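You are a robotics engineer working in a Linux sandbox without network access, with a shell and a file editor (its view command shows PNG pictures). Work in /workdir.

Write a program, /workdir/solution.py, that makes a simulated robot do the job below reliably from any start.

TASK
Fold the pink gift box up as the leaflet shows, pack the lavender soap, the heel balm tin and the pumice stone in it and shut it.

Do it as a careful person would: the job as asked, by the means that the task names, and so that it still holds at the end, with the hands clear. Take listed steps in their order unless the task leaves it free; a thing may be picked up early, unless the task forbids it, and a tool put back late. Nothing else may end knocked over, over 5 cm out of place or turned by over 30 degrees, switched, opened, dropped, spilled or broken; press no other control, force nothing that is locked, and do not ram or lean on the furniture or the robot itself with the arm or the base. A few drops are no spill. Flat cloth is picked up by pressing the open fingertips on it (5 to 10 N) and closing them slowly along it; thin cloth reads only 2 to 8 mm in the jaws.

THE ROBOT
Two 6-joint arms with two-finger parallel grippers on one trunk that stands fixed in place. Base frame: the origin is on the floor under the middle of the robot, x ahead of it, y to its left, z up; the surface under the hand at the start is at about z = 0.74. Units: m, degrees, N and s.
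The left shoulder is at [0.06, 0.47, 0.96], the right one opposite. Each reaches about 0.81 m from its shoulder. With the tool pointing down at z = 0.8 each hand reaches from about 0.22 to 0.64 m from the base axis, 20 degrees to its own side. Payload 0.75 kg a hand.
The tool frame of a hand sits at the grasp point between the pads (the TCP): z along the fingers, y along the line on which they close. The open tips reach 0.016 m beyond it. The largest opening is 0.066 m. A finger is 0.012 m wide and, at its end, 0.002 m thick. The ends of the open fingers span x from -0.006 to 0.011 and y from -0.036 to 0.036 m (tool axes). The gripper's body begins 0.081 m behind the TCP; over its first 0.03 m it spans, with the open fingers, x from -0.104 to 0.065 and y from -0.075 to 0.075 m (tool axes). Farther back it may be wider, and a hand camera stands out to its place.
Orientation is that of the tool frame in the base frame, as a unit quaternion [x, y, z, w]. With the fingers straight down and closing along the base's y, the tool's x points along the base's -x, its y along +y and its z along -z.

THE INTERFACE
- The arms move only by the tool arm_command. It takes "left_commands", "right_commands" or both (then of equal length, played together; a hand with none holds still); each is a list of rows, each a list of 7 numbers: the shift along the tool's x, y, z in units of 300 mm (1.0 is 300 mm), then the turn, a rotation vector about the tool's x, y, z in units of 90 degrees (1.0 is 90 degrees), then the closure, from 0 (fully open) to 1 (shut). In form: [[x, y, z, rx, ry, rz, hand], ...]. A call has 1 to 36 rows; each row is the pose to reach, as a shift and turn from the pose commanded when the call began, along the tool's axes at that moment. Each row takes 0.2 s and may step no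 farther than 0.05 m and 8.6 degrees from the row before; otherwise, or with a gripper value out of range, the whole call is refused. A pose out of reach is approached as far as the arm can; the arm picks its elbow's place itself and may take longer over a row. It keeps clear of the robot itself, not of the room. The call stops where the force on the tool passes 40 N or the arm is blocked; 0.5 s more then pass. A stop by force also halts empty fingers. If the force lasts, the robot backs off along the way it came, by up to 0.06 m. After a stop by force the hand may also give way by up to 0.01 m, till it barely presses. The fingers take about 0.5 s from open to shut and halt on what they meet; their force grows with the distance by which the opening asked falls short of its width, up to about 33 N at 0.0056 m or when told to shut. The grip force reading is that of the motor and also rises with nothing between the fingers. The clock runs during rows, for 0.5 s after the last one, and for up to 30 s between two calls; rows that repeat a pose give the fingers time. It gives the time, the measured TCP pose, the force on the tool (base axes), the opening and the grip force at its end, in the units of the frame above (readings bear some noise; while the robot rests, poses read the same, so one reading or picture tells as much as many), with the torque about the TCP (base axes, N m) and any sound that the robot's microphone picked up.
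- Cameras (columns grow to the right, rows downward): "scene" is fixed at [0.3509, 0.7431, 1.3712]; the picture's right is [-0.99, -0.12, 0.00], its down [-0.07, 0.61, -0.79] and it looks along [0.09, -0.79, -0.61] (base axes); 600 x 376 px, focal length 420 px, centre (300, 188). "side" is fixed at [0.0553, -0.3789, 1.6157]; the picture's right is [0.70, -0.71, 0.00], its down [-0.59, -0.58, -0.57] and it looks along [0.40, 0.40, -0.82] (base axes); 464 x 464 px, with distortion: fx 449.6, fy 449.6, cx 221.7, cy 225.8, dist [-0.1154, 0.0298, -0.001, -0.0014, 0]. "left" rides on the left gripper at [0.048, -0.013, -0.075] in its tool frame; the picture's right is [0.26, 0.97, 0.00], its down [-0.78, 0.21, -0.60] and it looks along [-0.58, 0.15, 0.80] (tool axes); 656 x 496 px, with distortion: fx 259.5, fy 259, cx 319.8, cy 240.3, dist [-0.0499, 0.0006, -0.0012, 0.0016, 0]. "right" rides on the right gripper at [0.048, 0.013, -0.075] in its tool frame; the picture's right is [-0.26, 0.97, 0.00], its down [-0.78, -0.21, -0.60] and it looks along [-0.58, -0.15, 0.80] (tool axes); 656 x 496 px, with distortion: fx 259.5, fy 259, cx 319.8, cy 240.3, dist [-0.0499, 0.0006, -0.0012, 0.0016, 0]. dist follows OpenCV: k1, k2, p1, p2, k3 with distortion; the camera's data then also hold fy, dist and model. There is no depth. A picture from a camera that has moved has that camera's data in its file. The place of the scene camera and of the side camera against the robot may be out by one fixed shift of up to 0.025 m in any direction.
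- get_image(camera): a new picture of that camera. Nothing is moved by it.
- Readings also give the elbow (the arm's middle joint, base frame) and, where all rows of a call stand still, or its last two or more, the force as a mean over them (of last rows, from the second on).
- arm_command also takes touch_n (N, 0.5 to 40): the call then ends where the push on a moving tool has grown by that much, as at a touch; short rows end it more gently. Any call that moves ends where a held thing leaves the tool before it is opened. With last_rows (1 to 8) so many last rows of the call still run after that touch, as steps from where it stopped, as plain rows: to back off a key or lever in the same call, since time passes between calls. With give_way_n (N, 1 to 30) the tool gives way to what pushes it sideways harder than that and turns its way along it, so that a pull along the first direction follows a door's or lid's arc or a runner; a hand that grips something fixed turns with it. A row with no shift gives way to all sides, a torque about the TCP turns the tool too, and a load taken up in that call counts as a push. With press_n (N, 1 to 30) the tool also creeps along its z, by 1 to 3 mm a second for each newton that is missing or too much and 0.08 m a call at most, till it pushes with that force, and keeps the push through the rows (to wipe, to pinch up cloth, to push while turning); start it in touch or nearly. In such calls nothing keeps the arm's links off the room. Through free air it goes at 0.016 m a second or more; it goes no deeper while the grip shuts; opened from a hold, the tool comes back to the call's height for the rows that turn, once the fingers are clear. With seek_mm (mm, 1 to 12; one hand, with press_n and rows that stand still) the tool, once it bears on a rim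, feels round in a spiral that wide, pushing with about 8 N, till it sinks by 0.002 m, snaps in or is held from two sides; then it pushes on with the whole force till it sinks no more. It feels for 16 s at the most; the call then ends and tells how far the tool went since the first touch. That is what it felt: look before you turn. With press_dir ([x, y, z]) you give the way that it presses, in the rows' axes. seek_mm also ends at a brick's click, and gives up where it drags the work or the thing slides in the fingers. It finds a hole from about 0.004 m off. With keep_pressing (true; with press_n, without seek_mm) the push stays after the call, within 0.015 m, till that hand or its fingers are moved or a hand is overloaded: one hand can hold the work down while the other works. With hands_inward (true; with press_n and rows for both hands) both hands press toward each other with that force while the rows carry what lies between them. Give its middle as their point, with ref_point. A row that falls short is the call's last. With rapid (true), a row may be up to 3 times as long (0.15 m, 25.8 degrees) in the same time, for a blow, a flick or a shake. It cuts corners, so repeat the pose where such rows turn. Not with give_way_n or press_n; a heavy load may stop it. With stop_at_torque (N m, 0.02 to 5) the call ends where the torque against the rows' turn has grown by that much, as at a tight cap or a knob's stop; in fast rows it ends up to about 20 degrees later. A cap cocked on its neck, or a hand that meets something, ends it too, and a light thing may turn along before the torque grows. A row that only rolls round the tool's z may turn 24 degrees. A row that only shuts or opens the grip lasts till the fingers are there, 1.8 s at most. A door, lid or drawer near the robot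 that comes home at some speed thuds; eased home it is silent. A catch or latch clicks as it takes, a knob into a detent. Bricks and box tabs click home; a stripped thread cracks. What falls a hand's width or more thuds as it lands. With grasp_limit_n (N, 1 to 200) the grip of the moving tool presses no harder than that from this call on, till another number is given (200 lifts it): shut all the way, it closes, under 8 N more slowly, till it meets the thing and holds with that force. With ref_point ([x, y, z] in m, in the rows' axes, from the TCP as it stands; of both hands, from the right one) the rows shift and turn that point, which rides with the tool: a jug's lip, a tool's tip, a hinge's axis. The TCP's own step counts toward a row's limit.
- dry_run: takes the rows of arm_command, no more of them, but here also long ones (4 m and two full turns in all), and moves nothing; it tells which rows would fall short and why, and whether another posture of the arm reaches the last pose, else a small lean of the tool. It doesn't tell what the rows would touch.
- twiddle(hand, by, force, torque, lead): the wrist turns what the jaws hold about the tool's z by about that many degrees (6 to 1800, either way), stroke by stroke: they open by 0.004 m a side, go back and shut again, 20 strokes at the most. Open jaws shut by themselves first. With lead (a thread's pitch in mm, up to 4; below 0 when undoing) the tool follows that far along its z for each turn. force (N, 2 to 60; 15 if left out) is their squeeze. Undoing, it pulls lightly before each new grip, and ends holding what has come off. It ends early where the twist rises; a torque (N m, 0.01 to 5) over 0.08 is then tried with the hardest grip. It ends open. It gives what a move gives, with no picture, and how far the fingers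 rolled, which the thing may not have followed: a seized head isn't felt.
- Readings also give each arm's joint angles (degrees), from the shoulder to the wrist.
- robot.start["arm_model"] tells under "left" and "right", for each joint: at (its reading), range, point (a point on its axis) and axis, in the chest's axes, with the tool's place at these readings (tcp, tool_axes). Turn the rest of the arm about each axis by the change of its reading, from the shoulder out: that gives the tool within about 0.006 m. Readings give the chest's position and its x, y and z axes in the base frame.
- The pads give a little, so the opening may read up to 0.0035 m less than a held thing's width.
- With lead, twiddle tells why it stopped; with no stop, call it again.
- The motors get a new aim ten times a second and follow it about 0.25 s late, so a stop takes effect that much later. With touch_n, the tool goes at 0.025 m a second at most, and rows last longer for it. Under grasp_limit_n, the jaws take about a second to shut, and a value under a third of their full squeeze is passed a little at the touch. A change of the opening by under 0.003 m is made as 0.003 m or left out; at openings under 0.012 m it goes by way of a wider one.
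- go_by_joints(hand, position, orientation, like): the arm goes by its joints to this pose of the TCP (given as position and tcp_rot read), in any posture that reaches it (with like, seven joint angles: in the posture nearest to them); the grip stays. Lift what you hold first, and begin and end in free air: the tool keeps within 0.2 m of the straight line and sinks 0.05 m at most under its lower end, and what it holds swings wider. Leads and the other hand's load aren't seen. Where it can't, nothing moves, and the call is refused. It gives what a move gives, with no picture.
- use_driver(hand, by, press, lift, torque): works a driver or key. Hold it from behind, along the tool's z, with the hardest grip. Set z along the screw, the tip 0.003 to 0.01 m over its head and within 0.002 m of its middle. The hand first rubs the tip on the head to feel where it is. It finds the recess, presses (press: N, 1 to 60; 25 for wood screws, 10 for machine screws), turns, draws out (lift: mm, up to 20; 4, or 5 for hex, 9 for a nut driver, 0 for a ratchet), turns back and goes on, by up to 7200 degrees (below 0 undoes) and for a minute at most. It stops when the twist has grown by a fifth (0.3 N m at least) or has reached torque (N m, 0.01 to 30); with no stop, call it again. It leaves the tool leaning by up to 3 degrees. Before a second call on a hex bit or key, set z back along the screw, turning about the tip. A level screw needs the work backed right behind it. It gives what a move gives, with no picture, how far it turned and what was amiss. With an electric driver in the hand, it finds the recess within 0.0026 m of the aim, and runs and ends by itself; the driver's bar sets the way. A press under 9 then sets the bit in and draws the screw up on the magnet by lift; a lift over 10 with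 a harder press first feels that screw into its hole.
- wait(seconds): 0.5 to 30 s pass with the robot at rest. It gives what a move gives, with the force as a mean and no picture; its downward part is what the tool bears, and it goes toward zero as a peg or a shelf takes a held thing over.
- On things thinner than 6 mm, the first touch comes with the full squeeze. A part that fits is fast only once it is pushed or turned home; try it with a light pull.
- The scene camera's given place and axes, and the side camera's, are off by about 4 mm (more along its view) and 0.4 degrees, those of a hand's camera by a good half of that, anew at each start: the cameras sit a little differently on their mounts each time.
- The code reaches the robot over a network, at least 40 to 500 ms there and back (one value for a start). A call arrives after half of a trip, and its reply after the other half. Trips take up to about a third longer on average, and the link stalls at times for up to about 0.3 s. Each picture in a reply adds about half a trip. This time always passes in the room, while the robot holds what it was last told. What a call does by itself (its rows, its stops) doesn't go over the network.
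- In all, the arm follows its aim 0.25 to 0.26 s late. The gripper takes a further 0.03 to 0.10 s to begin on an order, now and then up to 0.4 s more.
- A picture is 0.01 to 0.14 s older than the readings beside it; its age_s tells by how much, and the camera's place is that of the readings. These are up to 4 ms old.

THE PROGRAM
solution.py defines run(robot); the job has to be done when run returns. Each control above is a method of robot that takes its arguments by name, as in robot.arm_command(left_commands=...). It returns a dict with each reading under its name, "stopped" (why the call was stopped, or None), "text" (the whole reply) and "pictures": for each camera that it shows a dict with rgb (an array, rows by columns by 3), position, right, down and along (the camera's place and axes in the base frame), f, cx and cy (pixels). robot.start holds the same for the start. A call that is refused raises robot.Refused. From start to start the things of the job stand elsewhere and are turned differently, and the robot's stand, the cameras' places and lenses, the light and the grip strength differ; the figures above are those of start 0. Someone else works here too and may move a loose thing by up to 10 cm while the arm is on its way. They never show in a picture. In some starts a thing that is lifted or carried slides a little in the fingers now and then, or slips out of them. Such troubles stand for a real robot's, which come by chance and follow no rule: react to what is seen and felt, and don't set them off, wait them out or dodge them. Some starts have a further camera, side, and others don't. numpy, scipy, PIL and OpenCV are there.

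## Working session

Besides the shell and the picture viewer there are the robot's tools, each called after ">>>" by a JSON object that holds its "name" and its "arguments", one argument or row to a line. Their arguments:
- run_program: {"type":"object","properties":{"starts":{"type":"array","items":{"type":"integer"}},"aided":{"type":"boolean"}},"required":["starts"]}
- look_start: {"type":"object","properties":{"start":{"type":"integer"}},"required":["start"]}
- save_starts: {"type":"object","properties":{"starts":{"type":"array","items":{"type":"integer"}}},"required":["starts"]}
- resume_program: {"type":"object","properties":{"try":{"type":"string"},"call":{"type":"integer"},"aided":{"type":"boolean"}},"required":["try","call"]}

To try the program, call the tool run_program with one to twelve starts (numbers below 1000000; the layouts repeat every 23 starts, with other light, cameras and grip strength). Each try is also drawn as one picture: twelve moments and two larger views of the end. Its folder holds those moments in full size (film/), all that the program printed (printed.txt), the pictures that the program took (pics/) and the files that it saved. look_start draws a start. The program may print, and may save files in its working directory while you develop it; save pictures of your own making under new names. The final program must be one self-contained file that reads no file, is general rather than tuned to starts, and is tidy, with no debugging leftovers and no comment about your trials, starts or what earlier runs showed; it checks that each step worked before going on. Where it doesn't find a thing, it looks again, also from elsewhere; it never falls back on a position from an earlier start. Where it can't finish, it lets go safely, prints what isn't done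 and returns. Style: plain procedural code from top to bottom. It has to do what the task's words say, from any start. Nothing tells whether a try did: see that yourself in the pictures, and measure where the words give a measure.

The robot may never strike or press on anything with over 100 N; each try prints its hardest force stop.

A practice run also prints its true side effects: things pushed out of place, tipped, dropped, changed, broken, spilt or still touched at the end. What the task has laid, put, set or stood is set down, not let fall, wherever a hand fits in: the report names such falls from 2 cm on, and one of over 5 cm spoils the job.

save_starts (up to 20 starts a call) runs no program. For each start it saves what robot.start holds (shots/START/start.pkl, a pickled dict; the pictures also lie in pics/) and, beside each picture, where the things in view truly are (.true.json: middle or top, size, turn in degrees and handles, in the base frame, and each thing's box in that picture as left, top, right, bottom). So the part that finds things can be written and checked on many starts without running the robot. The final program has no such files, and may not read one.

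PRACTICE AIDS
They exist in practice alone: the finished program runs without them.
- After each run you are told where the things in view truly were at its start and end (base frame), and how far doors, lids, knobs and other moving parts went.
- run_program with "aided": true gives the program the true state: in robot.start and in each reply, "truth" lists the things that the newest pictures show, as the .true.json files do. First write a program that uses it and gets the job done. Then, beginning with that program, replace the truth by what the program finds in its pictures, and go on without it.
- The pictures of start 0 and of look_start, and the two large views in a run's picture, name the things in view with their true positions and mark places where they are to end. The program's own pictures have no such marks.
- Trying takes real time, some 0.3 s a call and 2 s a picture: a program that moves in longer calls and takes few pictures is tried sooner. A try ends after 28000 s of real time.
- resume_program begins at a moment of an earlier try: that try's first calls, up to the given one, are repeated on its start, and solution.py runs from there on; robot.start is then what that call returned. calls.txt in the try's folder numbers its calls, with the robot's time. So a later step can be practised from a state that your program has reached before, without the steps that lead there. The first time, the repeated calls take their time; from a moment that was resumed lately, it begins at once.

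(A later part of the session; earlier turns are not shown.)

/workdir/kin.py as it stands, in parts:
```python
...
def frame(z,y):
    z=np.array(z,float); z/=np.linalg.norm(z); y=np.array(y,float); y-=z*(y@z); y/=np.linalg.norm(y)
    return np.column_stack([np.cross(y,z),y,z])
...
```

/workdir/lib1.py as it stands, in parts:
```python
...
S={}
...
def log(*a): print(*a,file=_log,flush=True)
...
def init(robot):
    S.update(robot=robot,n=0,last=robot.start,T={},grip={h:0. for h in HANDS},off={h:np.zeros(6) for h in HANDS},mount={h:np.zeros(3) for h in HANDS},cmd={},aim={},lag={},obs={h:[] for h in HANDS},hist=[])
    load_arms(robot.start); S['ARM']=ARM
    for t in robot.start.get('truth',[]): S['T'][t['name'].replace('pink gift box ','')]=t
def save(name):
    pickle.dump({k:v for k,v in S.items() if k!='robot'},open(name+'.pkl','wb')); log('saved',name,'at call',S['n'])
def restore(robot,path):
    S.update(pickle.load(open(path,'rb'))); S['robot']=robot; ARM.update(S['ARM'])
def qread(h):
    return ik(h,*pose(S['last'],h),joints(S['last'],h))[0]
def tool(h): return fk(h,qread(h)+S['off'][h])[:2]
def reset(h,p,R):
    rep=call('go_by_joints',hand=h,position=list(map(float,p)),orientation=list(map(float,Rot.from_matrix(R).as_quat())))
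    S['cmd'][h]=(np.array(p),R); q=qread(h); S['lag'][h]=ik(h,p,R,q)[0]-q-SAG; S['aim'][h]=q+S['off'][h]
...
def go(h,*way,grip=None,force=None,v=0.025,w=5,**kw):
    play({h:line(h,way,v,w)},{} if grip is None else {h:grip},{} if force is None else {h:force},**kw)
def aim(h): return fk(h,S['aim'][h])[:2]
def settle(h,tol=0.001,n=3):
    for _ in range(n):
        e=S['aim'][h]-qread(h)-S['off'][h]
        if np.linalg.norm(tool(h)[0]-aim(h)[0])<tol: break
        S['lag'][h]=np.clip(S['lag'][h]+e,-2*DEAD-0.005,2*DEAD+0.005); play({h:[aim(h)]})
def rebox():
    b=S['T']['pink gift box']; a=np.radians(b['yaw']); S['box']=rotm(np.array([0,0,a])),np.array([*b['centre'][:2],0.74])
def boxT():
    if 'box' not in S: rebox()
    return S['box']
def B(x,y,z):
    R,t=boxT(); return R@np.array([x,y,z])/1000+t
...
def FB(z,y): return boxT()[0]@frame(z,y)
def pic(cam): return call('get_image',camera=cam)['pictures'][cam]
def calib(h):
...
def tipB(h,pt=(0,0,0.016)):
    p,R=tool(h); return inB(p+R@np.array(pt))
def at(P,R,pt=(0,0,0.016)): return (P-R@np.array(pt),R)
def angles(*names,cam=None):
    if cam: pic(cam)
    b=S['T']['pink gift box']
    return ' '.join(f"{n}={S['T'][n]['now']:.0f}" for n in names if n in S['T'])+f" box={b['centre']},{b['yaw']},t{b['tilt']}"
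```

View /workdir/v/a.png

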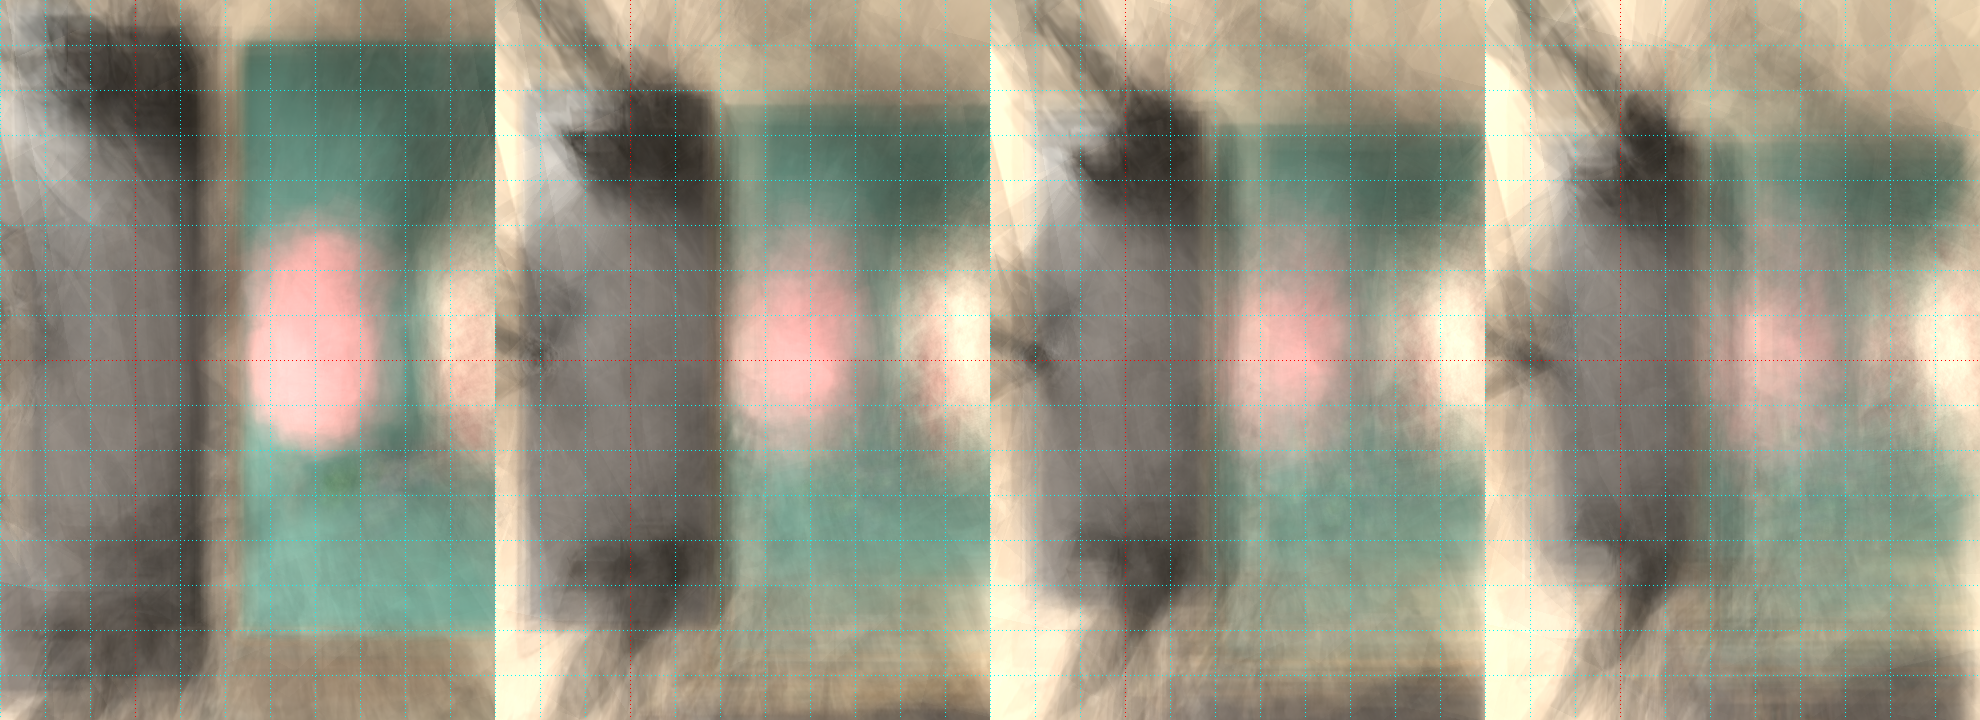

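```bash
cd /workdir; cat >> lib1.py <<'E'
def startup(robot):
    init(robot); D=frame([0,0,-1],[0,1,0])
    reset('left',[0.35,0.3,1.0],D); reset('right',[0.35,-0.3,1.0],D)
    for h,sg in (('left',1),('right',-1)):
        for p,z,y in (((-20,sg*70,150),(0.2,-sg*0.3,-1),(sg*0.6,1,0)),((-30,sg*40,100),(0.1,-sg*0.4,-1),(1,0,0)),((-50,sg*80,120),(0.3,-sg*0.3,-1),(0,1,0))):
            go(h,(B(*p),FB(z,np.array(y)*(sg if y[1]==0 else 1)))); log(h,'err',(tool(h)[0]-aim(h)[0])*1000); calib(h)
        go(h,([0.35,sg*0.3,0.95],D))
    save('cal')
def hold(h,x,y,R,F=10):
    go(h,at(B(x,y,70),R),grip=1); go(h,at(B(x,y,14),R)); settle(h)
    go(h,at(B(x,y,5),R),v=0.004); go(h,aim(h),force=(0,0,-F)); log('hold',tipB(h),S['last'][h+'_ft_force'],np.degrees(qread(h)),angles())
E
cat > solution.py <<'E'
import sys; sys.path.insert(0,'/workdir')
from lib1 import *
def run(robot):
    startup(robot)
    Rb=boxT()[0]
    hold('right',30,-40,FB((0.2,0.5,-1),(-1,0,0)))
    rebox()
    h='left'; R=FB((0.25,-0.05,-1),(1,0,0.25)); pad=(0,-0.033,0.016)
    go(h,at(B(-150,20,60),R,pad)); go(h,at(B(-150,20,10),R,pad)); settle(h); log('pre',tipB(h,pad),np.degrees(qread(h)))
    pic('left'); save('pre')
    for x,z,F in ((-150,1,(0,0,0)),(-150,1,(0,0,-2)),(-140,1,(0,0,-2)),(-140,1,(3,0,-2)),(-140,1,(6,0,-1)),(-140,3,(6,0,0)),(-139,6,(6,0,1)),(-138,10,(5,0,1)),(-136,15,(4,0,1)),(-132,22,(2,0,1)),(-115,28,(0,0,0))):
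        go(h,at(B(x,20,z),R,pad),v=0.004,force=Rb@F); log(x,z,F,tipB(h,pad),S['last'][h+'_ft_force'],angles('left side',cam='left' if z>5 else None))
    save('end')
E
```

```text
(no output)
```

>>> {"name": "run_program", "arguments": {
  "starts": [6],
  "aided": true
}}

```text
start 6: the program ran to its end; ended at 64 s after 45 calls; force stops 0; side effects: gift box is still touched; picture: runs/011_start6/film.png
truly, at the start (base frame, m): pink gift box middle [0.462, -0.007, 0.741], turned 1.0 degrees; lavender soap middle [0.606, -0.235, 0.752], turned -60.0 degrees; pink gift box inside top [0.462, -0.005, 0.743], turned 1.0 degrees; heel balm tin middle [0.452, -0.24, 0.752], turned -107.0 degrees; pumice stone middle [0.298, -0.241, 0.751], turned -73.0 degrees; pink gift box left side middle [0.346, -0.008, 0.741], turned to 0.0 degrees (shut 90.0, open 0.0); pink gift box left back ear middle [0.345, 0.092, 0.741], turned to 0.0 degrees (shut 90.0, open 0.0); pink gift box back wall middle [0.46, 0.094, 0.741], turned to -0.0 degrees (shut 90.0, open 0.0); pink gift box left front ear middle [0.347, -0.11, 0.741], turned to -0.0 degrees (shut 90.0, open 0.0); pink gift box left lid wing middle [0.354, 0.191, 0.741], turned to 0.0 degrees (shut 90.0, open 0.0); pink gift box lid middle [0.459, 0.19, 0.741], turned to 0.0 degrees (shut 90.0, open 0.0); pink gift box front wall middle [0.463, -0.107, 0.741], turned to -0.0 degrees (shut 90.0, open 0.0); pink gift box wall top middle [0.463, -0.135, 0.741], turned to -0.0 degrees (shut 90.0, open 0.0); pink gift box right side middle [0.577, -0.005, 0.741], turned to 0.0 degrees (shut 90.0, open 0.0); pink gift box inner wall middle [0.463, -0.162, 0.741], turned to 0.0 degrees (shut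 90.0, open 0.0); pink gift box right back ear middle [0.576, 0.095, 0.741], turned to 0.0 degrees (shut 90.0, open 0.0)
truly, at the end (base frame, m): pink gift box middle [0.464, -0.006, 0.741], turned 0.0 degrees; lavender soap middle [0.606, -0.235, 0.752], turned -60.0 degrees; pink gift box inside top [0.464, -0.005, 0.743], turned 0.0 degrees; heel balm tin middle [0.452, -0.24, 0.752], turned -107.0 degrees; pumice stone middle [0.298, -0.241, 0.751], turned -73.0 degrees; pink gift box left side middle [0.348, -0.007, 0.742], turned to 0.1 degrees (shut 90.0, open 0.0); pink gift box front wall middle [0.464, -0.107, 0.742], turned to 0.0 degrees (shut 90.0, open 0.0); pink gift box wall top middle [0.464, -0.135, 0.742], turned to -0.0 degrees (shut 90.0, open 0.0); pink gift box left back ear middle [0.348, 0.093, 0.742], turned to 0.0 degrees (shut 90.0, open 0.0); pink gift box right side middle [0.579, -0.006, 0.742], turned to 0.0 degrees (shut 90.0, open 0.0); pink gift box right front ear middle [0.579, -0.109, 0.742], turned to 0.0 degrees (shut 90.0, open 0.0); pink gift box inner wall middle [0.464, -0.162, 0.742], turned to -0.0 degrees (shut 90.0, open 0.0); pink gift box back wall middle [0.463, 0.094, 0.741], turned to 0.0 degrees (shut 90.0, open 0.0); pink gift box left front ear middle [0.348, -0.109, 0.742], turned to 0.0 degrees (shut 90.0, open 0.0); pink gift box right back ear middle [0.579, 0.094, 0.742], turned to 0.0 degrees (shut 90.0, open 0.0); pink gift box left lid wing middle [0.358, 0.193, 0.742], turned to 0.0 degrees (shut 90.0, open 0.0)
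truly, parts that move: pink gift box left side turns from 90 (shut) to 0 (open) degrees: 0 at the start, 0 to 6.1 on the way, 0.1 at the end; pink gift box left back ear turns from 90 (shut) to 0 (open) degrees: 0 at the start, 0 to 0 on the way, 0 at the end; pink gift box back wall turns from 90 (shut) to 0 (open) degrees: -0 at the start, -0 to -0 on the way, 0 at the end; pink gift box left front ear turns from 90 (shut) to 0 (open) degrees: -0 at the start, -0 to -0 on the way, 0 at the end; pink gift box left lid wing turns from 90 (shut) to 0 (open) degrees: 0 at the start, 0 to 0 on the way, 0 at the end; pink gift box lid turns from 90 (shut) to 0 (open) degrees: 0 at the start, 0 to 0 on the way, 0 at the end; pink gift box front wall turns from 90 (shut) to 0 (open) degrees: -0 at the start, -0 to -0 on the way, 0 at the end; pink gift box wall top turns from 90 (shut) to 0 (open) degrees: -0 at the start, -0 to -0 on the way, -0 at the end
```

```bash
cd /workdir; d=$(ls -d runs/* | tail -1); cat $d/log.txt | sed 's/  */ /g'
```

```text
left err [-1. -1.7 -2.6]
calib left 99 0.17 [ 0.7 0.4 -0.5 -1.8 0.3 1.5] [-1.2 -1.1 0.4]
left err [-2.7 -0.1 -3.3]
calib left 88 0.13 [ 0.8 0.4 -0.8 -1.8 0.5 1.7] [-0.9 0.1 0.4]
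left err [-0.6 1. -1.7]
calib left 90 0.13 [ 0.7 0.5 -1.1 -1.8 0.8 1.6] [-0.9 -0.5 0.7]
right err [-2.1 -0.4 -3. ]
calib right 116 0.09 [-0.4 -0.2 0.3 0.6 0.6 2.1] [ 0.7 -0.3 -0.3]
right err [ 0.9 -0.2 -0.8]
calib right 113 0.1 [-0.6 0. -0.1 0.8 1. 1.9] [ 1.7 0.3 -0.4]
right err [ 0.8 -0.8 -0.7]
calib right 102 0.09 [-0.7 0.2 -0.7 0.7 1.4 2. ] [ 2.8 1.6 -0.4]
saved cal at call 16
hold [ 31.6 -40.3 7.8] [-1.7, -2.1, 23.5] [ 40.1 49.5 75.7 25.1 31. -70.3] box=[0.462, -0.007, 0.741],1.0,t0
pre [-149.7 18.6 10.4] [ 62. 44.5 78.8 -12.9 48.5 -19.2]
saved pre at call 29
-150 1 (0, 0, 0) [-150.3 17.9 1.5] [-4.1, 7.0, 4.5] left side=0 box=[0.462, -0.007, 0.741],1.0,t0
-150 1 (0, 0, -2) [-150.2 17.8 1.4] [-4.0, 9.6, 9.0] left side=0 box=[0.462, -0.007, 0.741],1.0,t0
-140 1 (0, 0, -2) [-150.2 17.9 1.4] [-9.5, 10.9, 10.5] left side=0 box=[0.462, -0.007, 0.741],1.0,t0
-140 1 (3, 0, -2) [-148.1 17.6 1.4] [-10.2, 7.0, 7.9] left side=0 box=[0.462, -0.007, 0.741],1.0,t0
-140 1 (6, 0, -1) [-136.7 20.7 1.4] [-10.2, 8.5, 4.2] left side=0 box=[0.463, -0.007, 0.741],0.0,t0
-140 3 (6, 0, 0) [-136.6 20.7 1.4] [-6.8, 2.5, -0.8] left side=0 box=[0.463, -0.007, 0.741],0.0,t0
-139 6 (6, 0, 1) [-136.5 21.1 2.9] [-5.5, -0.8, -5.2] left side=2 box=[0.463, -0.006, 0.741],0.0,t0
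-138 10 (5, 0, 1) [-136.3 21.3 6.2] [-4.8, -1.0, -6.2] left side=6 box=[0.463, -0.006, 0.741],0.0,t0
-136 15 (4, 0, 1) [-121.2 24.2 16.7] [0.0, 1.1, -4.5] left side=0 box=[0.464, -0.006, 0.741],0.0,t0
-132 22 (2, 0, 1) [-121.9 24.3 23. ] [0.4, -1.0, -4.1] left side=0 box=[0.464, -0.006, 0.741],0.0,t0
-115 28 (0, 0, 0) [-116.2 18.8 27.7] [-5.8, 8.3, 2.4] left side=0 box=[0.464, -0.006, 0.741],0.0,t0
saved end at call 45
```

```bash
cd /workdir; cat > solution.py <<'E'
import sys; sys.path.insert(0,'/workdir')
from lib1 import *
def ang(n): return S['T'][n]['now']
def run(robot):
    restore(robot,'/workdir/runs/011_start6/pre.pkl')
    h='left'; pad=(0,-0.033,0.016)
    for al,N,fast in ((14,10,0),(4,6,0),(4,10,0),(30,6,0),(30,10,0),(45,8,0),(14,8,1),(4,8,1)):
        rebox(); Rb=boxT()[0]; t=np.tan(np.radians(al)); R=FB((t,0,-1),(1,0,t))
        try:
            go(h,at(B(-150,20,30),R,pad),force=(0,0,0)); go(h,at(B(-144,20,8),R,pad)); settle(h)
        except RuntimeError as e: log(e); continue
        go(h,at(B(-144,20,-1),R,pad),v=0.004); z0=tipB(h,pad)
        go(h,at(B(-138,20,z0[2]),R,pad),force=Rb@[N,0,-1.5],v=0.002); z1=tipB(h,pad)
        s=f'al {al} N {N} {z0} {z1}: '
        for th in ((4,8,12,16,20,25,30,35,45) if not fast else (20,35,45)):
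            a=np.radians(th); way=at(B(-91.5-46.5*np.cos(a),20,z0[2]+47*np.sin(a)),R,pad)
            go(h,way,force=Rb@[N*np.cos(a),0,-N*np.sin(a)*0.5+1],v=0.01); p=tipB(h,pad); s+=f'({p[0]:.0f},{p[2]:.1f})={ang("left side"):.0f} '
            if p[2]>8 and ang('left side')<2: break
        log(s,angles())
        if ang('left side')>20: break
        go(h,at(B(-135,20,30),R,pad),force=(0,0,0))
    pic('left'); save('end')
E
```

```text
(no output)
```

>>> {"name": "resume_program", "arguments": {
  "try": "011_start6",
  "call": 29,
  "aided": true
}}

```text
start 6: the program ran to its end; ended at 112 s after 63 calls; force stops 0; side effects: gift box is still touched; gift box left side is still touched; picture: runs/012_start6/film.png
truly, at the start (base frame, m): pink gift box middle [0.462, -0.007, 0.741], turned 1.0 degrees; lavender soap middle [0.606, -0.235, 0.752], turned -60.0 degrees; pink gift box inside top [0.462, -0.005, 0.743], turned 1.0 degrees; heel balm tin middle [0.452, -0.24, 0.752], turned -107.0 degrees; pumice stone middle [0.298, -0.241, 0.751], turned -73.0 degrees; pink gift box left side middle [0.346, -0.008, 0.741], turned to 0.0 degrees (shut 90.0, open 0.0); pink gift box left back ear middle [0.345, 0.092, 0.741], turned to 0.0 degrees (shut 90.0, open 0.0); pink gift box back wall middle [0.46, 0.094, 0.741], turned to -0.0 degrees (shut 90.0, open 0.0); pink gift box left front ear middle [0.347, -0.11, 0.741], turned to -0.0 degrees (shut 90.0, open 0.0); pink gift box left lid wing middle [0.354, 0.191, 0.741], turned to 0.0 degrees (shut 90.0, open 0.0); pink gift box lid middle [0.459, 0.19, 0.741], turned to 0.0 degrees (shut 90.0, open 0.0); pink gift box front wall middle [0.463, -0.107, 0.741], turned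 to -0.0 degrees (shut 90.0, open 0.0); pink gift box wall top middle [0.463, -0.135, 0.741], turned to -0.0 degrees (shut 90.0, open 0.0); pink gift box right side middle [0.577, -0.005, 0.741], turned to 0.0 degrees (shut 90.0, open 0.0); pink gift box inner wall middle [0.463, -0.162, 0.741], turned to 0.0 degrees (shut 90.0, open 0.0); pink gift box right back ear middle [0.576, 0.095, 0.741], turned to 0.0 degrees (shut 90.0, open 0.0)
truly, at the end (base frame, m): pink gift box middle [0.479, -0.008, 0.741], turned -4.0 degrees; lavender soap middle [0.606, -0.235, 0.752], turned -60.0 degrees; pink gift box inside top [0.479, -0.006, 0.743], turned -4.0 degrees; heel balm tin middle [0.452, -0.24, 0.752], turned -107.0 degrees; pumice stone middle [0.298, -0.241, 0.751], turned -73.0 degrees; pink gift box left side middle [0.368, 0.0, 0.756], turned to 36.4 degrees (shut 90.0, open 0.0); pink gift box front wall middle [0.471, -0.109, 0.742], turned to 0.1 degrees (shut 90.0, open 0.0); pink gift box wall top middle [0.469, -0.136, 0.742], turned to -0.0 degrees (shut 90.0, open 0.0); pink gift box left back ear middle [0.376, 0.1, 0.756], turned to 0.0 degrees (shut 90.0, open 0.0); pink gift box right side middle [0.594, -0.017, 0.742], turned to 0.0 degrees (shut 90.0, open 0.0); pink gift box right front ear middle [0.586, -0.119, 0.742], turned to 0.0 degrees (shut 90.0, open 0.0); pink gift box inner wall middle [0.467, -0.163, 0.742], turned to -0.0 degrees (shut 90.0, open 0.0); pink gift box left front ear middle [0.361, -0.102, 0.756], turned to 0.0 degrees (shut 90.0, open 0.0); pink gift box back wall middle [0.487, 0.092, 0.742], turned to 0.0 degrees (shut 90.0, open 0.0); pink gift box right back ear middle [0.602, 0.083, 0.742], turned to 0.0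 degrees (shut 90.0, open 0.0); pink gift box left lid wing middle [0.389, 0.199, 0.742], turned to 0.0 degrees (shut 90.0, open 0.0)
truly, parts that move: pink gift box left side turns from 90 (shut) to 0 (open) degrees: 0 at the start, 0 to 36.4 on the way, 36.4 at the end; pink gift box left back ear turns from 90 (shut) to 0 (open) degrees: 0 at the start, 0 to 0 on the way, 0 at the end; pink gift box back wall turns from 90 (shut) to 0 (open) degrees: -0 at the start, -0 to -0 on the way, 0 at the end; pink gift box left front ear turns from 90 (shut) to 0 (open) degrees: -0 at the start, -0 to -0 on the way, 0 at the end; pink gift box left lid wing turns from 90 (shut) to 0 (open) degrees: 0 at the start, 0 to 0 on the way, 0 at the end; pink gift box lid turns from 90 (shut) to 0 (open) degrees: 0 at the start, 0 to 0 on the way, 0 at the end; pink gift box front wall turns from 90 (shut) to 0 (open) degrees: -0 at the start, -0 to 0.1 on the way, 0.1 at the end; pink gift box wall top turns from 90 (shut) to 0 (open) degrees: -0 at the start, -0 to -0 on the way, -0 at the end
```

```bash
cd /workdir; d=$(ls -d runs/* | tail -1); cat $d/log.txt | sed 's/  */ /g'
```

```text
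al 14 N 10 [-142. 21.6 1. ] [-137.1 22.3 1. ]: (-128,2.1)=1 (-128,2.7)=2 (-128,5.5)=5 (-128,7.8)=8 (-127,10.5)=11 (-127,13.1)=14 (-96,25.6)=0 box=[0.47, -0.008, 0.741],-2.0,t0
al 4 N 6 [-144.5 21.7 0.4] [-138.2 21.1 0.2]: (-138,0.8)=1 (-138,1.8)=2 (-138,3.6)=4 (-138,6.8)=8 (-137,9.6)=11 (-118,19.7)=0 box=[0.471, -0.008, 0.741],-2.0,t0
al 4 N 10 [-142.1 20.8 0.2] [-138.6 21.2 0.5]: (-135,1.1)=1 (-131,2.3)=2 (-131,2.6)=2 (-130,6.2)=6 (-130,8.0)=9 (-129,11.4)=13 (-128,13.0)=15 (-127,16.8)=19 (-98,27.5)=3 box=[0.479, -0.008, 0.741],-4.0,t0
al 30 N 6 [-142.4 17.8 2.2] [-136.7 20.2 2.3]: (-136,2.5)=4 (-136,6.4)=8 (-136,9.4)=12 (-135,12.0)=15 (-135,14.1)=18 (-134,16.6)=21 (-132,20.2)=26 (-131,24.2)=31 (-128,28.2)=36 box=[0.479, -0.008, 0.741],-4.0,t0
saved end at call 92
```

```bash
cd /workdir && ls && cat kin.py && cat lib1.py && cat solution.py
```

```text
D0.pkl
__pycache__
ana1.py
ana2.py
ana3.py
ana4.py
kin.py
lib0.py
lib1.py
mont.py
pics
runs
shots
solution.py
start0
tmpl.py
v
vis0.py
import numpy as np
from scipy.spatial.transform import Rotation as Rot
J6=[0,1,3,4,5,6]
ARM={}
def load_arms(start):
    for h in ('left','right'):
        m=start['arm_model'][h]; chest=np.array(start['chest position'])
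        ax=np.array(m['axis'])[J6]; u,_,v=np.linalg.svd(np.array(m['tool_axes']).T)
        ARM[h]=dict(at=np.radians(m['at'])[J6],point=np.array(m['point'])[J6]+chest,axis=ax/np.linalg.norm(ax,axis=1)[:,None],tcp=np.array(m['tcp'])+chest,rot=u@v,lim=np.radians(m['range'])[J6])
def rotm(v):
    a=np.sqrt(v[0]**2+v[1]**2+v[2]**2)
    if a<1e-12: return np.eye(3)
    x,y,z=v/a; K=np.array([[0,-z,y],[z,0,-x],[-y,x,0]])
    return np.eye(3)+np.sin(a)*K+(1-np.cos(a))*K@K
def fk(h,q):
    a=ARM[h]; R=np.eye(3); t=np.zeros(3); P=[];A=[]
    for i in range(6):
        P.append(R@a['point'][i]+t); A.append(R@a['axis'][i])
        r=rotm(a['axis'][i]*(q[i]-a['at'][i])); t=t+R@(a['point'][i]-r@a['point'][i]); R=R@r
    p=R@a['tcp']+t; A=np.array(A); P=np.array(P)
    return p,R@a['rot'],np.vstack([np.cross(A,p-P).T,A.T]),P
def ik(h,p,R,q):
    q=np.array(q,float); lim=ARM[h]['lim']
    for _ in range(60):
        p1,R1,J,_=fk(h,q); e=np.r_[p-p1,0.2*Rot.from_matrix(R@R1.T).as_rotvec()]
        if np.linalg.norm(e)<2e-5: break
        J[3:]*=0.2; d=np.linalg.solve(J.T@J+1e-5*np.eye(6),J.T@e)
        q=np.clip(q+d*min(1,0.3/np.abs(d).max()),lim[:,0],lim[:,1])
    return q,np.linalg.norm(e)
def joints(rep,h): return np.radians(rep[h+'_joint angles'])[J6]
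def frame(z,y):
    z=np.array(z,float); z/=np.linalg.norm(z); y=np.array(y,float); y-=z*(y@z); y/=np.linalg.norm(y)
    return np.column_stack([np.cross(y,z),y,z])
def pose(rep,h): return np.array(rep[h+'_position']), Rot.from_quat(rep[h+'_tcp_rot']).as_matrix()
import numpy as np, pickle, os
from kin import *
from scipy.optimize import least_squares
import tmpl
tmpl.P2[:,1]+=0.0007
from vis0 import *
np.set_printoptions(linewidth=200,suppress=True,precision=1)
HANDS=('left','right')
S={}
DEAD=np.radians([0.3,0.8,0.55,0.3,0.2,0.3]); SAG=np.radians([0,-1.1,-0.5,0,-0.1,0])
KP=np.array([80.,190,160,25,70,10])
_log=open('log.txt','w')
def log(*a): print(*a,file=_log,flush=True)
def call(name,**kw):
    rep=getattr(S['robot'],name)(**kw); S['n']+=1
    if 'left_position' in rep: S['last']=rep
    if rep['stopped']: log('STOP',rep['stopped'])
    for l in rep['text'].split('\n'):
        if l and not l.startswith(('left_','right_','chest','time_s','taken','stops so far','stopped in')) and 'joints allow' not in l: log('   TXT',l)
    for t in rep.get('truth',[]) or []: S['T'][t['name'].replace('pink gift box ','')]=t
    return rep
def init(robot):
    S.update(robot=robot,n=0,last=robot.start,T={},grip={h:0. for h in HANDS},off={h:np.zeros(6) for h in HANDS},mount={h:np.zeros(3) for h in HANDS},cmd={},aim={},lag={},obs={h:[] for h in HANDS},hist=[])
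    load_arms(robot.start); S['ARM']=ARM
    for t in robot.start.get('truth',[]): S['T'][t['name'].replace('pink gift box ','')]=t
def save(name):
    pickle.dump({k:v for k,v in S.items() if k!='robot'},open(name+'.pkl','wb')); log('saved',name,'at call',S['n'])
def restore(robot,path):
    S.update(pickle.load(open(path,'rb'))); S['robot']=robot; ARM.update(S['ARM'])
def qread(h):
    return ik(h,*pose(S['last'],h),joints(S['last'],h))[0]
def tool(h): return fk(h,qread(h)+S['off'][h])[:2]
def reset(h,p,R):
    rep=call('go_by_joints',hand=h,position=list(map(float,p)),orientation=list(map(float,Rot.from_matrix(R).as_quat())))
    S['cmd'][h]=(np.array(p),R); q=qread(h); S['lag'][h]=ik(h,p,R,q)[0]-q-SAG; S['aim'][h]=q+S['off'][h]
def line(h,way,v=0.025,w=5):
    p0,R0=fk(h,S['aim'][h])[:2]; out=[]
    for p,R in way:
        p=np.array(p,float); rv=Rot.from_matrix(R0.T@R).as_rotvec()
        n=int(max(1,np.ceil(np.linalg.norm(p-p0)/v),np.ceil(np.degrees(np.linalg.norm(rv))/w)))
        out+=[(p0+(p-p0)*k/n,R0@rotm(rv*k/n)) for k in range(1,n+1)]; p0,R0=p,R
    return out
def play(paths,grip={},force={},ff=1.0,**kw):
    n=max(map(len,paths.values())); cmds={}
    for h,path in paths.items():
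        path=path+[path[-1]]*(n-len(path)); q=S['aim'][h]; lag=S['lag'][h]; cmds[h]=[]
        F0=S.setdefault('F',{}).get(h,np.zeros(3)); F1=np.array(force.get(h,F0),float)
        for k,(p,R) in enumerate(path):
            q1,e=ik(h,p,R,q)
            if e>5e-4: raise RuntimeError(f'unreachable {h} {p} {np.degrees(q1)} {e}')
            d=q1-q; lag=lag+(ff*DEAD*np.sign(d)-lag)*(1-np.exp(-np.abs(d)/np.radians(0.4))); q=q1
            F=F0+(F1-F0)*(k+1)/n
            cmds[h].append(fk(h,q-S['off'][h]+SAG+lag+fk(h,q)[2][:3].T@F/KP)[:2])
        S['aim'][h]=q; S['lag'][h]=lag; S['F'][h]=F1; S['grip'][h]=grip.get(h,S['grip'][h])
    for i in range(0,n,36):
        args={}
        for h in paths:
            p0,R0=S['cmd'][h]
            args[h+'_commands']=[list(map(float,[*(R0.T@(p-p0)/0.3),*(Rot.from_matrix(R0.T@R).as_rotvec()/(np.pi/2)),S['grip'][h]])) for p,R in cmds[h][i:i+36]]
            S['cmd'][h]=cmds[h][i:i+36][-1]
        rep=call('arm_command',**args,**kw)
        if rep['stopped']:
            for h in paths: S['cmd'][h]=pose(rep,h); S['aim'][h]=qread(h)+S['off'][h]; S['lag'][h]=-SAG; S['F'][h]=np.zeros(3)
            break
    for h in paths: S['hist'].append((h,S['aim'][h]-S['off'][h],ik(h,*S['cmd'][h],S['aim'][h])[0],qread(h),S['last'][h+'_ft_force'],S['last'][h+'_wrist_torque']))
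def go(h,*way,grip=None,force=None,v=0.025,w=5,**kw):
    play({h:line(h,way,v,w)},{} if grip is None else {h:grip},{} if force is None else {h:force},**kw)
def aim(h): return fk(h,S['aim'][h])[:2]
def settle(h,tol=0.001,n=3):
    for _ in range(n):
        e=S['aim'][h]-qread(h)-S['off'][h]
        if np.linalg.norm(tool(h)[0]-aim(h)[0])<tol: break
        S['lag'][h]=np.clip(S['lag'][h]+e,-2*DEAD-0.005,2*DEAD+0.005); play({h:[aim(h)]})
def rebox():
    b=S['T']['pink gift box']; a=np.radians(b['yaw']); S['box']=rotm(np.array([0,0,a])),np.array([*b['centre'][:2],0.74])
def boxT():
    if 'box' not in S: rebox()
    return S['box']
def B(x,y,z):
    R,t=boxT(); return R@np.array([x,y,z])/1000+t
def inB(p):
    R,t=boxT(); return R.T@(p-t)*1000
def FB(z,y): return boxT()[0]@frame(z,y)
def pic(cam): return call('get_image',camera=cam)['pictures'][cam]
def calib(h):
    c=pic(h); Rb,tb=boxT(); f=tmpl.fit(c,Rb,tb); Rc,tc,_,_,n,md=f
    pm,Rm=pose(S['last'],h); rel=camR(c).T@(pm-np.array(c['position'])); S['obs'][h].append((qread(h),Rb@(tc+Rc@rel)+tb,Rb@Rc@camR(c).T@Rm))
    sig=np.r_[np.radians([0.8,0.8,0.8,2.5,2,2.5]),[0.002]*3]
    def res(x):
        r=[x/sig]
        for q,pt,Rt in S['obs'][h]:
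            p,R,_,_=fk(h,q+x[:6]); r+=[(p+R@x[6:]-pt)/0.001,Rot.from_matrix(R@Rt.T).as_rotvec()/0.005]
        return np.concatenate(r)
    x=least_squares(res,np.zeros(9),x_scale=sig).x
    S['aim'][h]=S['aim'][h]+x[:6]-S['off'][h]; S['off'][h]=x[:6]; S['mount'][h]=x[6:]
    log('calib',h,n,round(md,2),np.degrees(x[:6]),x[6:]*1000)
def tipB(h,pt=(0,0,0.016)):
    p,R=tool(h); return inB(p+R@np.array(pt))
def at(P,R,pt=(0,0,0.016)): return (P-R@np.array(pt),R)
def angles(*names,cam=None):
    if cam: pic(cam)
    b=S['T']['pink gift box']
    return ' '.join(f"{n}={S['T'][n]['now']:.0f}" for n in names if n in S['T'])+f" box={b['centre']},{b['yaw']},t{b['tilt']}"
def startup(robot):
    init(robot); D=frame([0,0,-1],[0,1,0])
    reset('left',[0.35,0.3,1.0],D); reset('right',[0.35,-0.3,1.0],D)
    for h,sg in (('left',1),('right',-1)):
        for p,z,y in (((-20,sg*70,150),(0.2,-sg*0.3,-1),(sg*0.6,1,0)),((-30,sg*40,100),(0.1,-sg*0.4,-1),(1,0,0)),((-50,sg*80,120),(0.3,-sg*0.3,-1),(0,1,0))):
            go(h,(B(*p),FB(z,np.array(y)*(sg if y[1]==0 else 1)))); log(h,'err',(tool(h)[0]-aim(h)[0])*1000); calib(h)
        go(h,([0.35,sg*0.3,0.95],D))
    save('cal')
def hold(h,x,y,R,F=10):
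    go(h,at(B(x,y,70),R),grip=1); go(h,at(B(x,y,14),R)); settle(h)
    go(h,at(B(x,y,5),R),v=0.004); go(h,aim(h),force=(0,0,-F)); log('hold',tipB(h),S['last'][h+'_ft_force'],np.degrees(qread(h)),angles())
import sys; sys.path.insert(0,'/workdir')
from lib1 import *
def ang(n): return S['T'][n]['now']
def run(robot):
    restore(robot,'/workdir/runs/011_start6/pre.pkl')
    h='left'; pad=(0,-0.033,0.016)
    for al,N,fast in ((14,10,0),(4,6,0),(4,10,0),(30,6,0),(30,10,0),(45,8,0),(14,8,1),(4,8,1)):
        rebox(); Rb=boxT()[0]; t=np.tan(np.radians(al)); R=FB((t,0,-1),(1,0,t))
        try:
            go(h,at(B(-150,20,30),R,pad),force=(0,0,0)); go(h,at(B(-144,20,8),R,pad)); settle(h)
        except RuntimeError as e: log(e); continue
        go(h,at(B(-144,20,-1),R,pad),v=0.004); z0=tipB(h,pad)
        go(h,at(B(-138,20,z0[2]),R,pad),force=Rb@[N,0,-1.5],v=0.002); z1=tipB(h,pad)
        s=f'al {al} N {N} {z0} {z1}: '
        for th in ((4,8,12,16,20,25,30,35,45) if not fast else (20,35,45)):
            a=np.radians(th); way=at(B(-91.5-46.5*np.cos(a),20,z0[2]+47*np.sin(a)),R,pad)
            go(h,way,force=Rb@[N*np.cos(a),0,-N*np.sin(a)*0.5+1],v=0.01); p=tipB(h,pad); s+=f'({p[0]:.0f},{p[2]:.1f})={ang("left side"):.0f} '
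            if p[2]>8 and ang('left side')<2: break
        log(s,angles())
        if ang('left side')>20: break
        go(h,at(B(-135,20,30),R,pad),force=(0,0,0))
    pic('left'); save('end')
```

```bash
cd /workdir && cat vis0.py && cat tmpl.py && cat mont.py && ls runs && ls start0 start0/pics
```

```text
import numpy as np, cv2, json, glob, pickle
def Kd(c):
    K=np.array([[c['f'],0,c['cx']],[0,c.get('fy',c['f']),c['cy']],[0,0,1.]])
    return K,np.array(c.get('dist',np.zeros(5)),float)
def camR(c):
    R=np.column_stack([c['right'],c['down'],c['along']]); u,_,v=np.linalg.svd(R); return u@v
def project(c,P,R=None,t=None):
    R=camR(c) if R is None else R; t=np.array(c['position']) if t is None else t
    q=(np.asarray(P)-t)@R
    x,y=q[...,0]/q[...,2],q[...,1]/q[...,2]
    K,(k1,k2,p1,p2,k3)=Kd(c); r2=np.minimum(x*x+y*y,4)
    g=1+k1*r2+k2*r2**2+k3*r2**3
    return np.stack([K[0,0]*(x*g+2*p1*x*y+p2*(r2+2*x*x))+K[0,2],K[1,1]*(y*g+p1*(r2+2*y*y)+2*p2*x*y)+K[1,2]],-1)
def truth(i):
    T={}
    for f in glob.glob(f'/workdir/shots/{i}/pics/*.true.json'):
        for t in json.load(open(f))['things']: T[t['name']]=t
    return T
def boxpose(T):
    b=T['pink gift box']; a=np.radians(b['yaw'])
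    if 'pink gift box lid' in T and 'pink gift box inner wall' in T:
        d=np.array(T['pink gift box lid']['pivot'][:2])-np.array(T['pink gift box inner wall']['pivot'][:2]); a=np.arctan2(d[1],d[0])-np.pi/2
    return np.array([[np.cos(a),-np.sin(a),0],[np.sin(a),np.cos(a),0],[0,0,1]]),np.array([*b['centre'][:2],0.74])
def loadpic(f):
    c=json.load(open(f[:-4]+'.json')); c['rgb']=cv2.imread(f)[:,:,::-1].copy(); return c
def rect(c,R,t,s=2,z=0.003):
    xs=np.arange(-170*s,170*s)/s/1000; ys=np.arange(340*s,-210*s,-1)/s/1000
    X,Y=np.meshgrid(xs,ys); P=np.stack([X,Y,X*0+z],-1)@R.T+t
    uv=project(c,P).astype(np.float32)
    return cv2.remap(c['rgb'],uv[...,0],uv[...,1],cv2.INTER_CUBIC)
from vis0 import *
from scipy.spatial.transform import Rotation as Rot
from scipy.optimize import least_squares
from scipy.ndimage import map_coordinates, gaussian_filter
half=np.array([(0,307),(71,307),(81.3,267.4),(87,267.4),(87,260),(127,245),(127,175),(115,150),(100,135),(88,129),(95,127),(127,127),(138,108),(139.5,73),(139.5,-73),(138,-112),(127,-133),(95,-133),(87.5,-133),(86,-178),(68,-178),(68,-181),(34,-181),(34,-178),(0,-178)])/1000
out=np.vstack([half,half[::-1]*[-1,1]])
def samples(poly,step=0.006):
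    P=[];N=[]
    for a,b in zip(poly[:-1],poly[1:]):
        L=np.linalg.norm(b-a)
        if L<0.015: continue
        t=(b-a)/L
        for s in np.arange(0.004,L-0.003,step): P.append(a+t*s); N.append([-t[1],t[0]])
    return np.array(P),np.array(N)
P2,N2=samples(out)
cre=[((-91.5,-65),(-91.5,65)),((91.5,-65),(91.5,65)),((-80,76.5),(80,76.5)),((-80,124.5),(80,124.5)),((-75,267.4),(75,267.4)),((-87,140),(-87,250)),((87,140),(87,250)),((-25,-76.6),(25,-76.6)),((-80,-128),(80,-128))]
CP,CN=map(np.vstack,zip(*[samples(np.array(c)/1000) for c in cre]))
def fit(c,Rb,tb,crease=False):
    R=Rb.T@camR(c); t=Rb.T@(np.array(c['position'])-tb); R0,t0=R.copy(),t.copy()
    im=gaussian_filter(c['rgb'].astype(float),(0.7,0.7,0))
    ch=(im[...,0]-im[...,1])/(im[...,0]+im[...,1]+20); red=im[...,0]
    N=np.c_[N2,0*N2[:,0]]
    for w in (30,20,12,6,4,3,3):
        P=np.c_[P2,np.where(((t[:2]-P2)*N2).sum(1)>0,0.0015,0.003)]
        uv=project(c,P,R,t); T=project(c,P+np.cross(N,[0,0,1])*1e-3,R,t)-uv; n=np.c_[-T[:,1],T[:,0]]; n/=np.linalg.norm(n,axis=1)[:,None]
        n*=np.sign(((project(c,P+N*1e-3,R,t)-uv)*n).sum(1))[:,None]
        s=np.arange(-w-3,w+3.01,0.5); q=uv[:,None]+s[None,:,None]*n[:,None]
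        g=lambda I: map_coordinates(I,[q[...,1],q[...,0]],order=1,cval=np.nan)
        C,Rr=g(ch),g(red)
        sc=(Rr[:,4:-8]-Rr[:,8:-4])*(C[:,12:]<-0.08)*(C[:,:-12]>-0.02)*(Rr[:,:-12]>70); sc=np.nan_to_num(sc)
        k=sc.argmax(1); ok=(sc.max(1)>15)&(k>0)&(k<sc.shape[1]-1)&(((P-t)@R)[:,2]>0.05); kk=np.clip(k,1,sc.shape[1]-2); i=np.arange(len(k))
        gr=Rr[:,4:-8]-Rr[:,8:-4]
        a,b,d=gr[i,kk-1],gr[i,kk],gr[i,kk+1]; off=s[6:-6][kk]+0.5*np.clip(np.nan_to_num(0.5*(a-d)/(a-2*b+d-1e-9)),-1,1)
        m=uv+off[:,None]*n
        PP,mm,nn=P[ok],m[ok],n[ok]
        if len(PP)<30: return None
        def res(x):
            r=((project(c,PP,R@Rot.from_rotvec(x[:3]).as_matrix(),t+x[3:])-mm)*nn).sum(1)
            return np.r_[r,(t+x[3:]-t0)/0.03]
        r=least_squares(res,np.zeros(6),loss='cauchy',f_scale=w/5,x_scale=[1,1,1,.3,.3,.3])
        R=R@Rot.from_rotvec(r.x[:3]).as_matrix(); t=t+r.x[3:]
    return R,t,R0,t0,(np.abs(r.fun)<1).sum(),np.median(np.abs(r.fun))
if __name__=='__main__':
    acc=0;wt=0
    for i in range(40):
        s=pickle.load(open(f'shots/{i}/start.pkl','rb')); Rb,tb=boxpose(truth(i)); c=s['pictures']['left']
        f=fit(c,Rb,tb)
        if f is None: continue
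        R,t,R0,t0,n,md=f
        Rt=Rot.from_quat(s['left_tcp_rot']).as_matrix(); tcp=np.array(s['left_position'])
        rel=camR(c).T@(tcp-np.array(c['position']))
        e=Rb@(t+R@rel)+tb-tcp
        print(i,n,round(md,2),'rot',np.round(np.degrees(Rot.from_matrix(Rb@R@camR(c).T).as_rotvec()),1),'cam',np.round(Rb@(t-t0)*1000,1),'tcp',np.round(e*1000,1))
        if n>110 and md<0.5:
            c2=dict(c,position=t,right=R[:,0],down=R[:,1],along=R[:,2]); im=rect(c2,np.eye(3),np.zeros(3),s=3).astype(float)
            w=((im[...,1]>60)&((im[...,0]>110)|(im[...,1]>1.25*im[...,0]))).astype(np.uint8); w=cv2.morphologyEx(w,cv2.MORPH_CLOSE,np.ones((15,15),np.uint8))[...,None]
            acc=acc+im*w; wt=wt+w
    a=(acc/np.maximum(wt,1)); cv2.imwrite('v/tmpl.png',a[:,:,::-1])
    a=np.clip((a-60)*1.6,0,255).astype(np.uint8)[:,:,::-1].copy()
    cv2.polylines(a,[np.int32(np.c_[(out[:,0]*1000+170)*3,(340-out[:,1]*1000)*3]*16)],True,(255,0,0),1,cv2.LINE_AA,4)
    for p,q in cre: cv2.line(a,(int((p[0]+170)*3),int((340-p[1])*3)),(int((p[0]*.8+q[0]*.2+170)*3),int((340-p[1]*.8-q[1]*.2)*3)),(255,0,0),1)
    cv2.imwrite('v/a.png',a)
import cv2,glob,numpy as np,sys
def mont(fs,cols=3,w=656,out='/workdir/v/a.png',crop=None):
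    ims=[]
    for f in fs:
        im=cv2.imread(f) if isinstance(f,str) else f
        if crop: im=im[crop[1]:crop[3],crop[0]:crop[2]]
        h=int(w*0.756) if crop is None else int(w*im.shape[0]/im.shape[1])
        s=min(w/im.shape[1],h/im.shape[0]); r=cv2.resize(im,None,fx=s,fy=s,interpolation=cv2.INTER_AREA if s<1 else cv2.INTER_CUBIC)
        c=np.zeros((h,w,3),np.uint8); c[:r.shape[0],:r.shape[1]]=r[:h,:w]
        if isinstance(f,str): cv2.putText(c,f.split('/')[-1][:-4],(4,14),0,0.5,(0,255,255),1)
        ims.append(c)
    while len(ims)%cols: ims.append(ims[0]*0)
    cv2.imwrite(out,np.vstack([np.hstack(ims[i:i+cols]) for i in range(0,len(ims),cols)]))
if __name__=='__main__':
    mont(sys.argv[3:],int(sys.argv[1]),int(sys.argv[2]))
003_start0
004_start0
005_start6
006_start6
007_start14
008_start14
009_start14
010_start14
011_start6
012_start6
start0:
pics

start0/pics:
000_left.json
000_left.png
000_right.json
000_right.png
000_scene.json
000_scene.png
000_side.json
000_side.png
```

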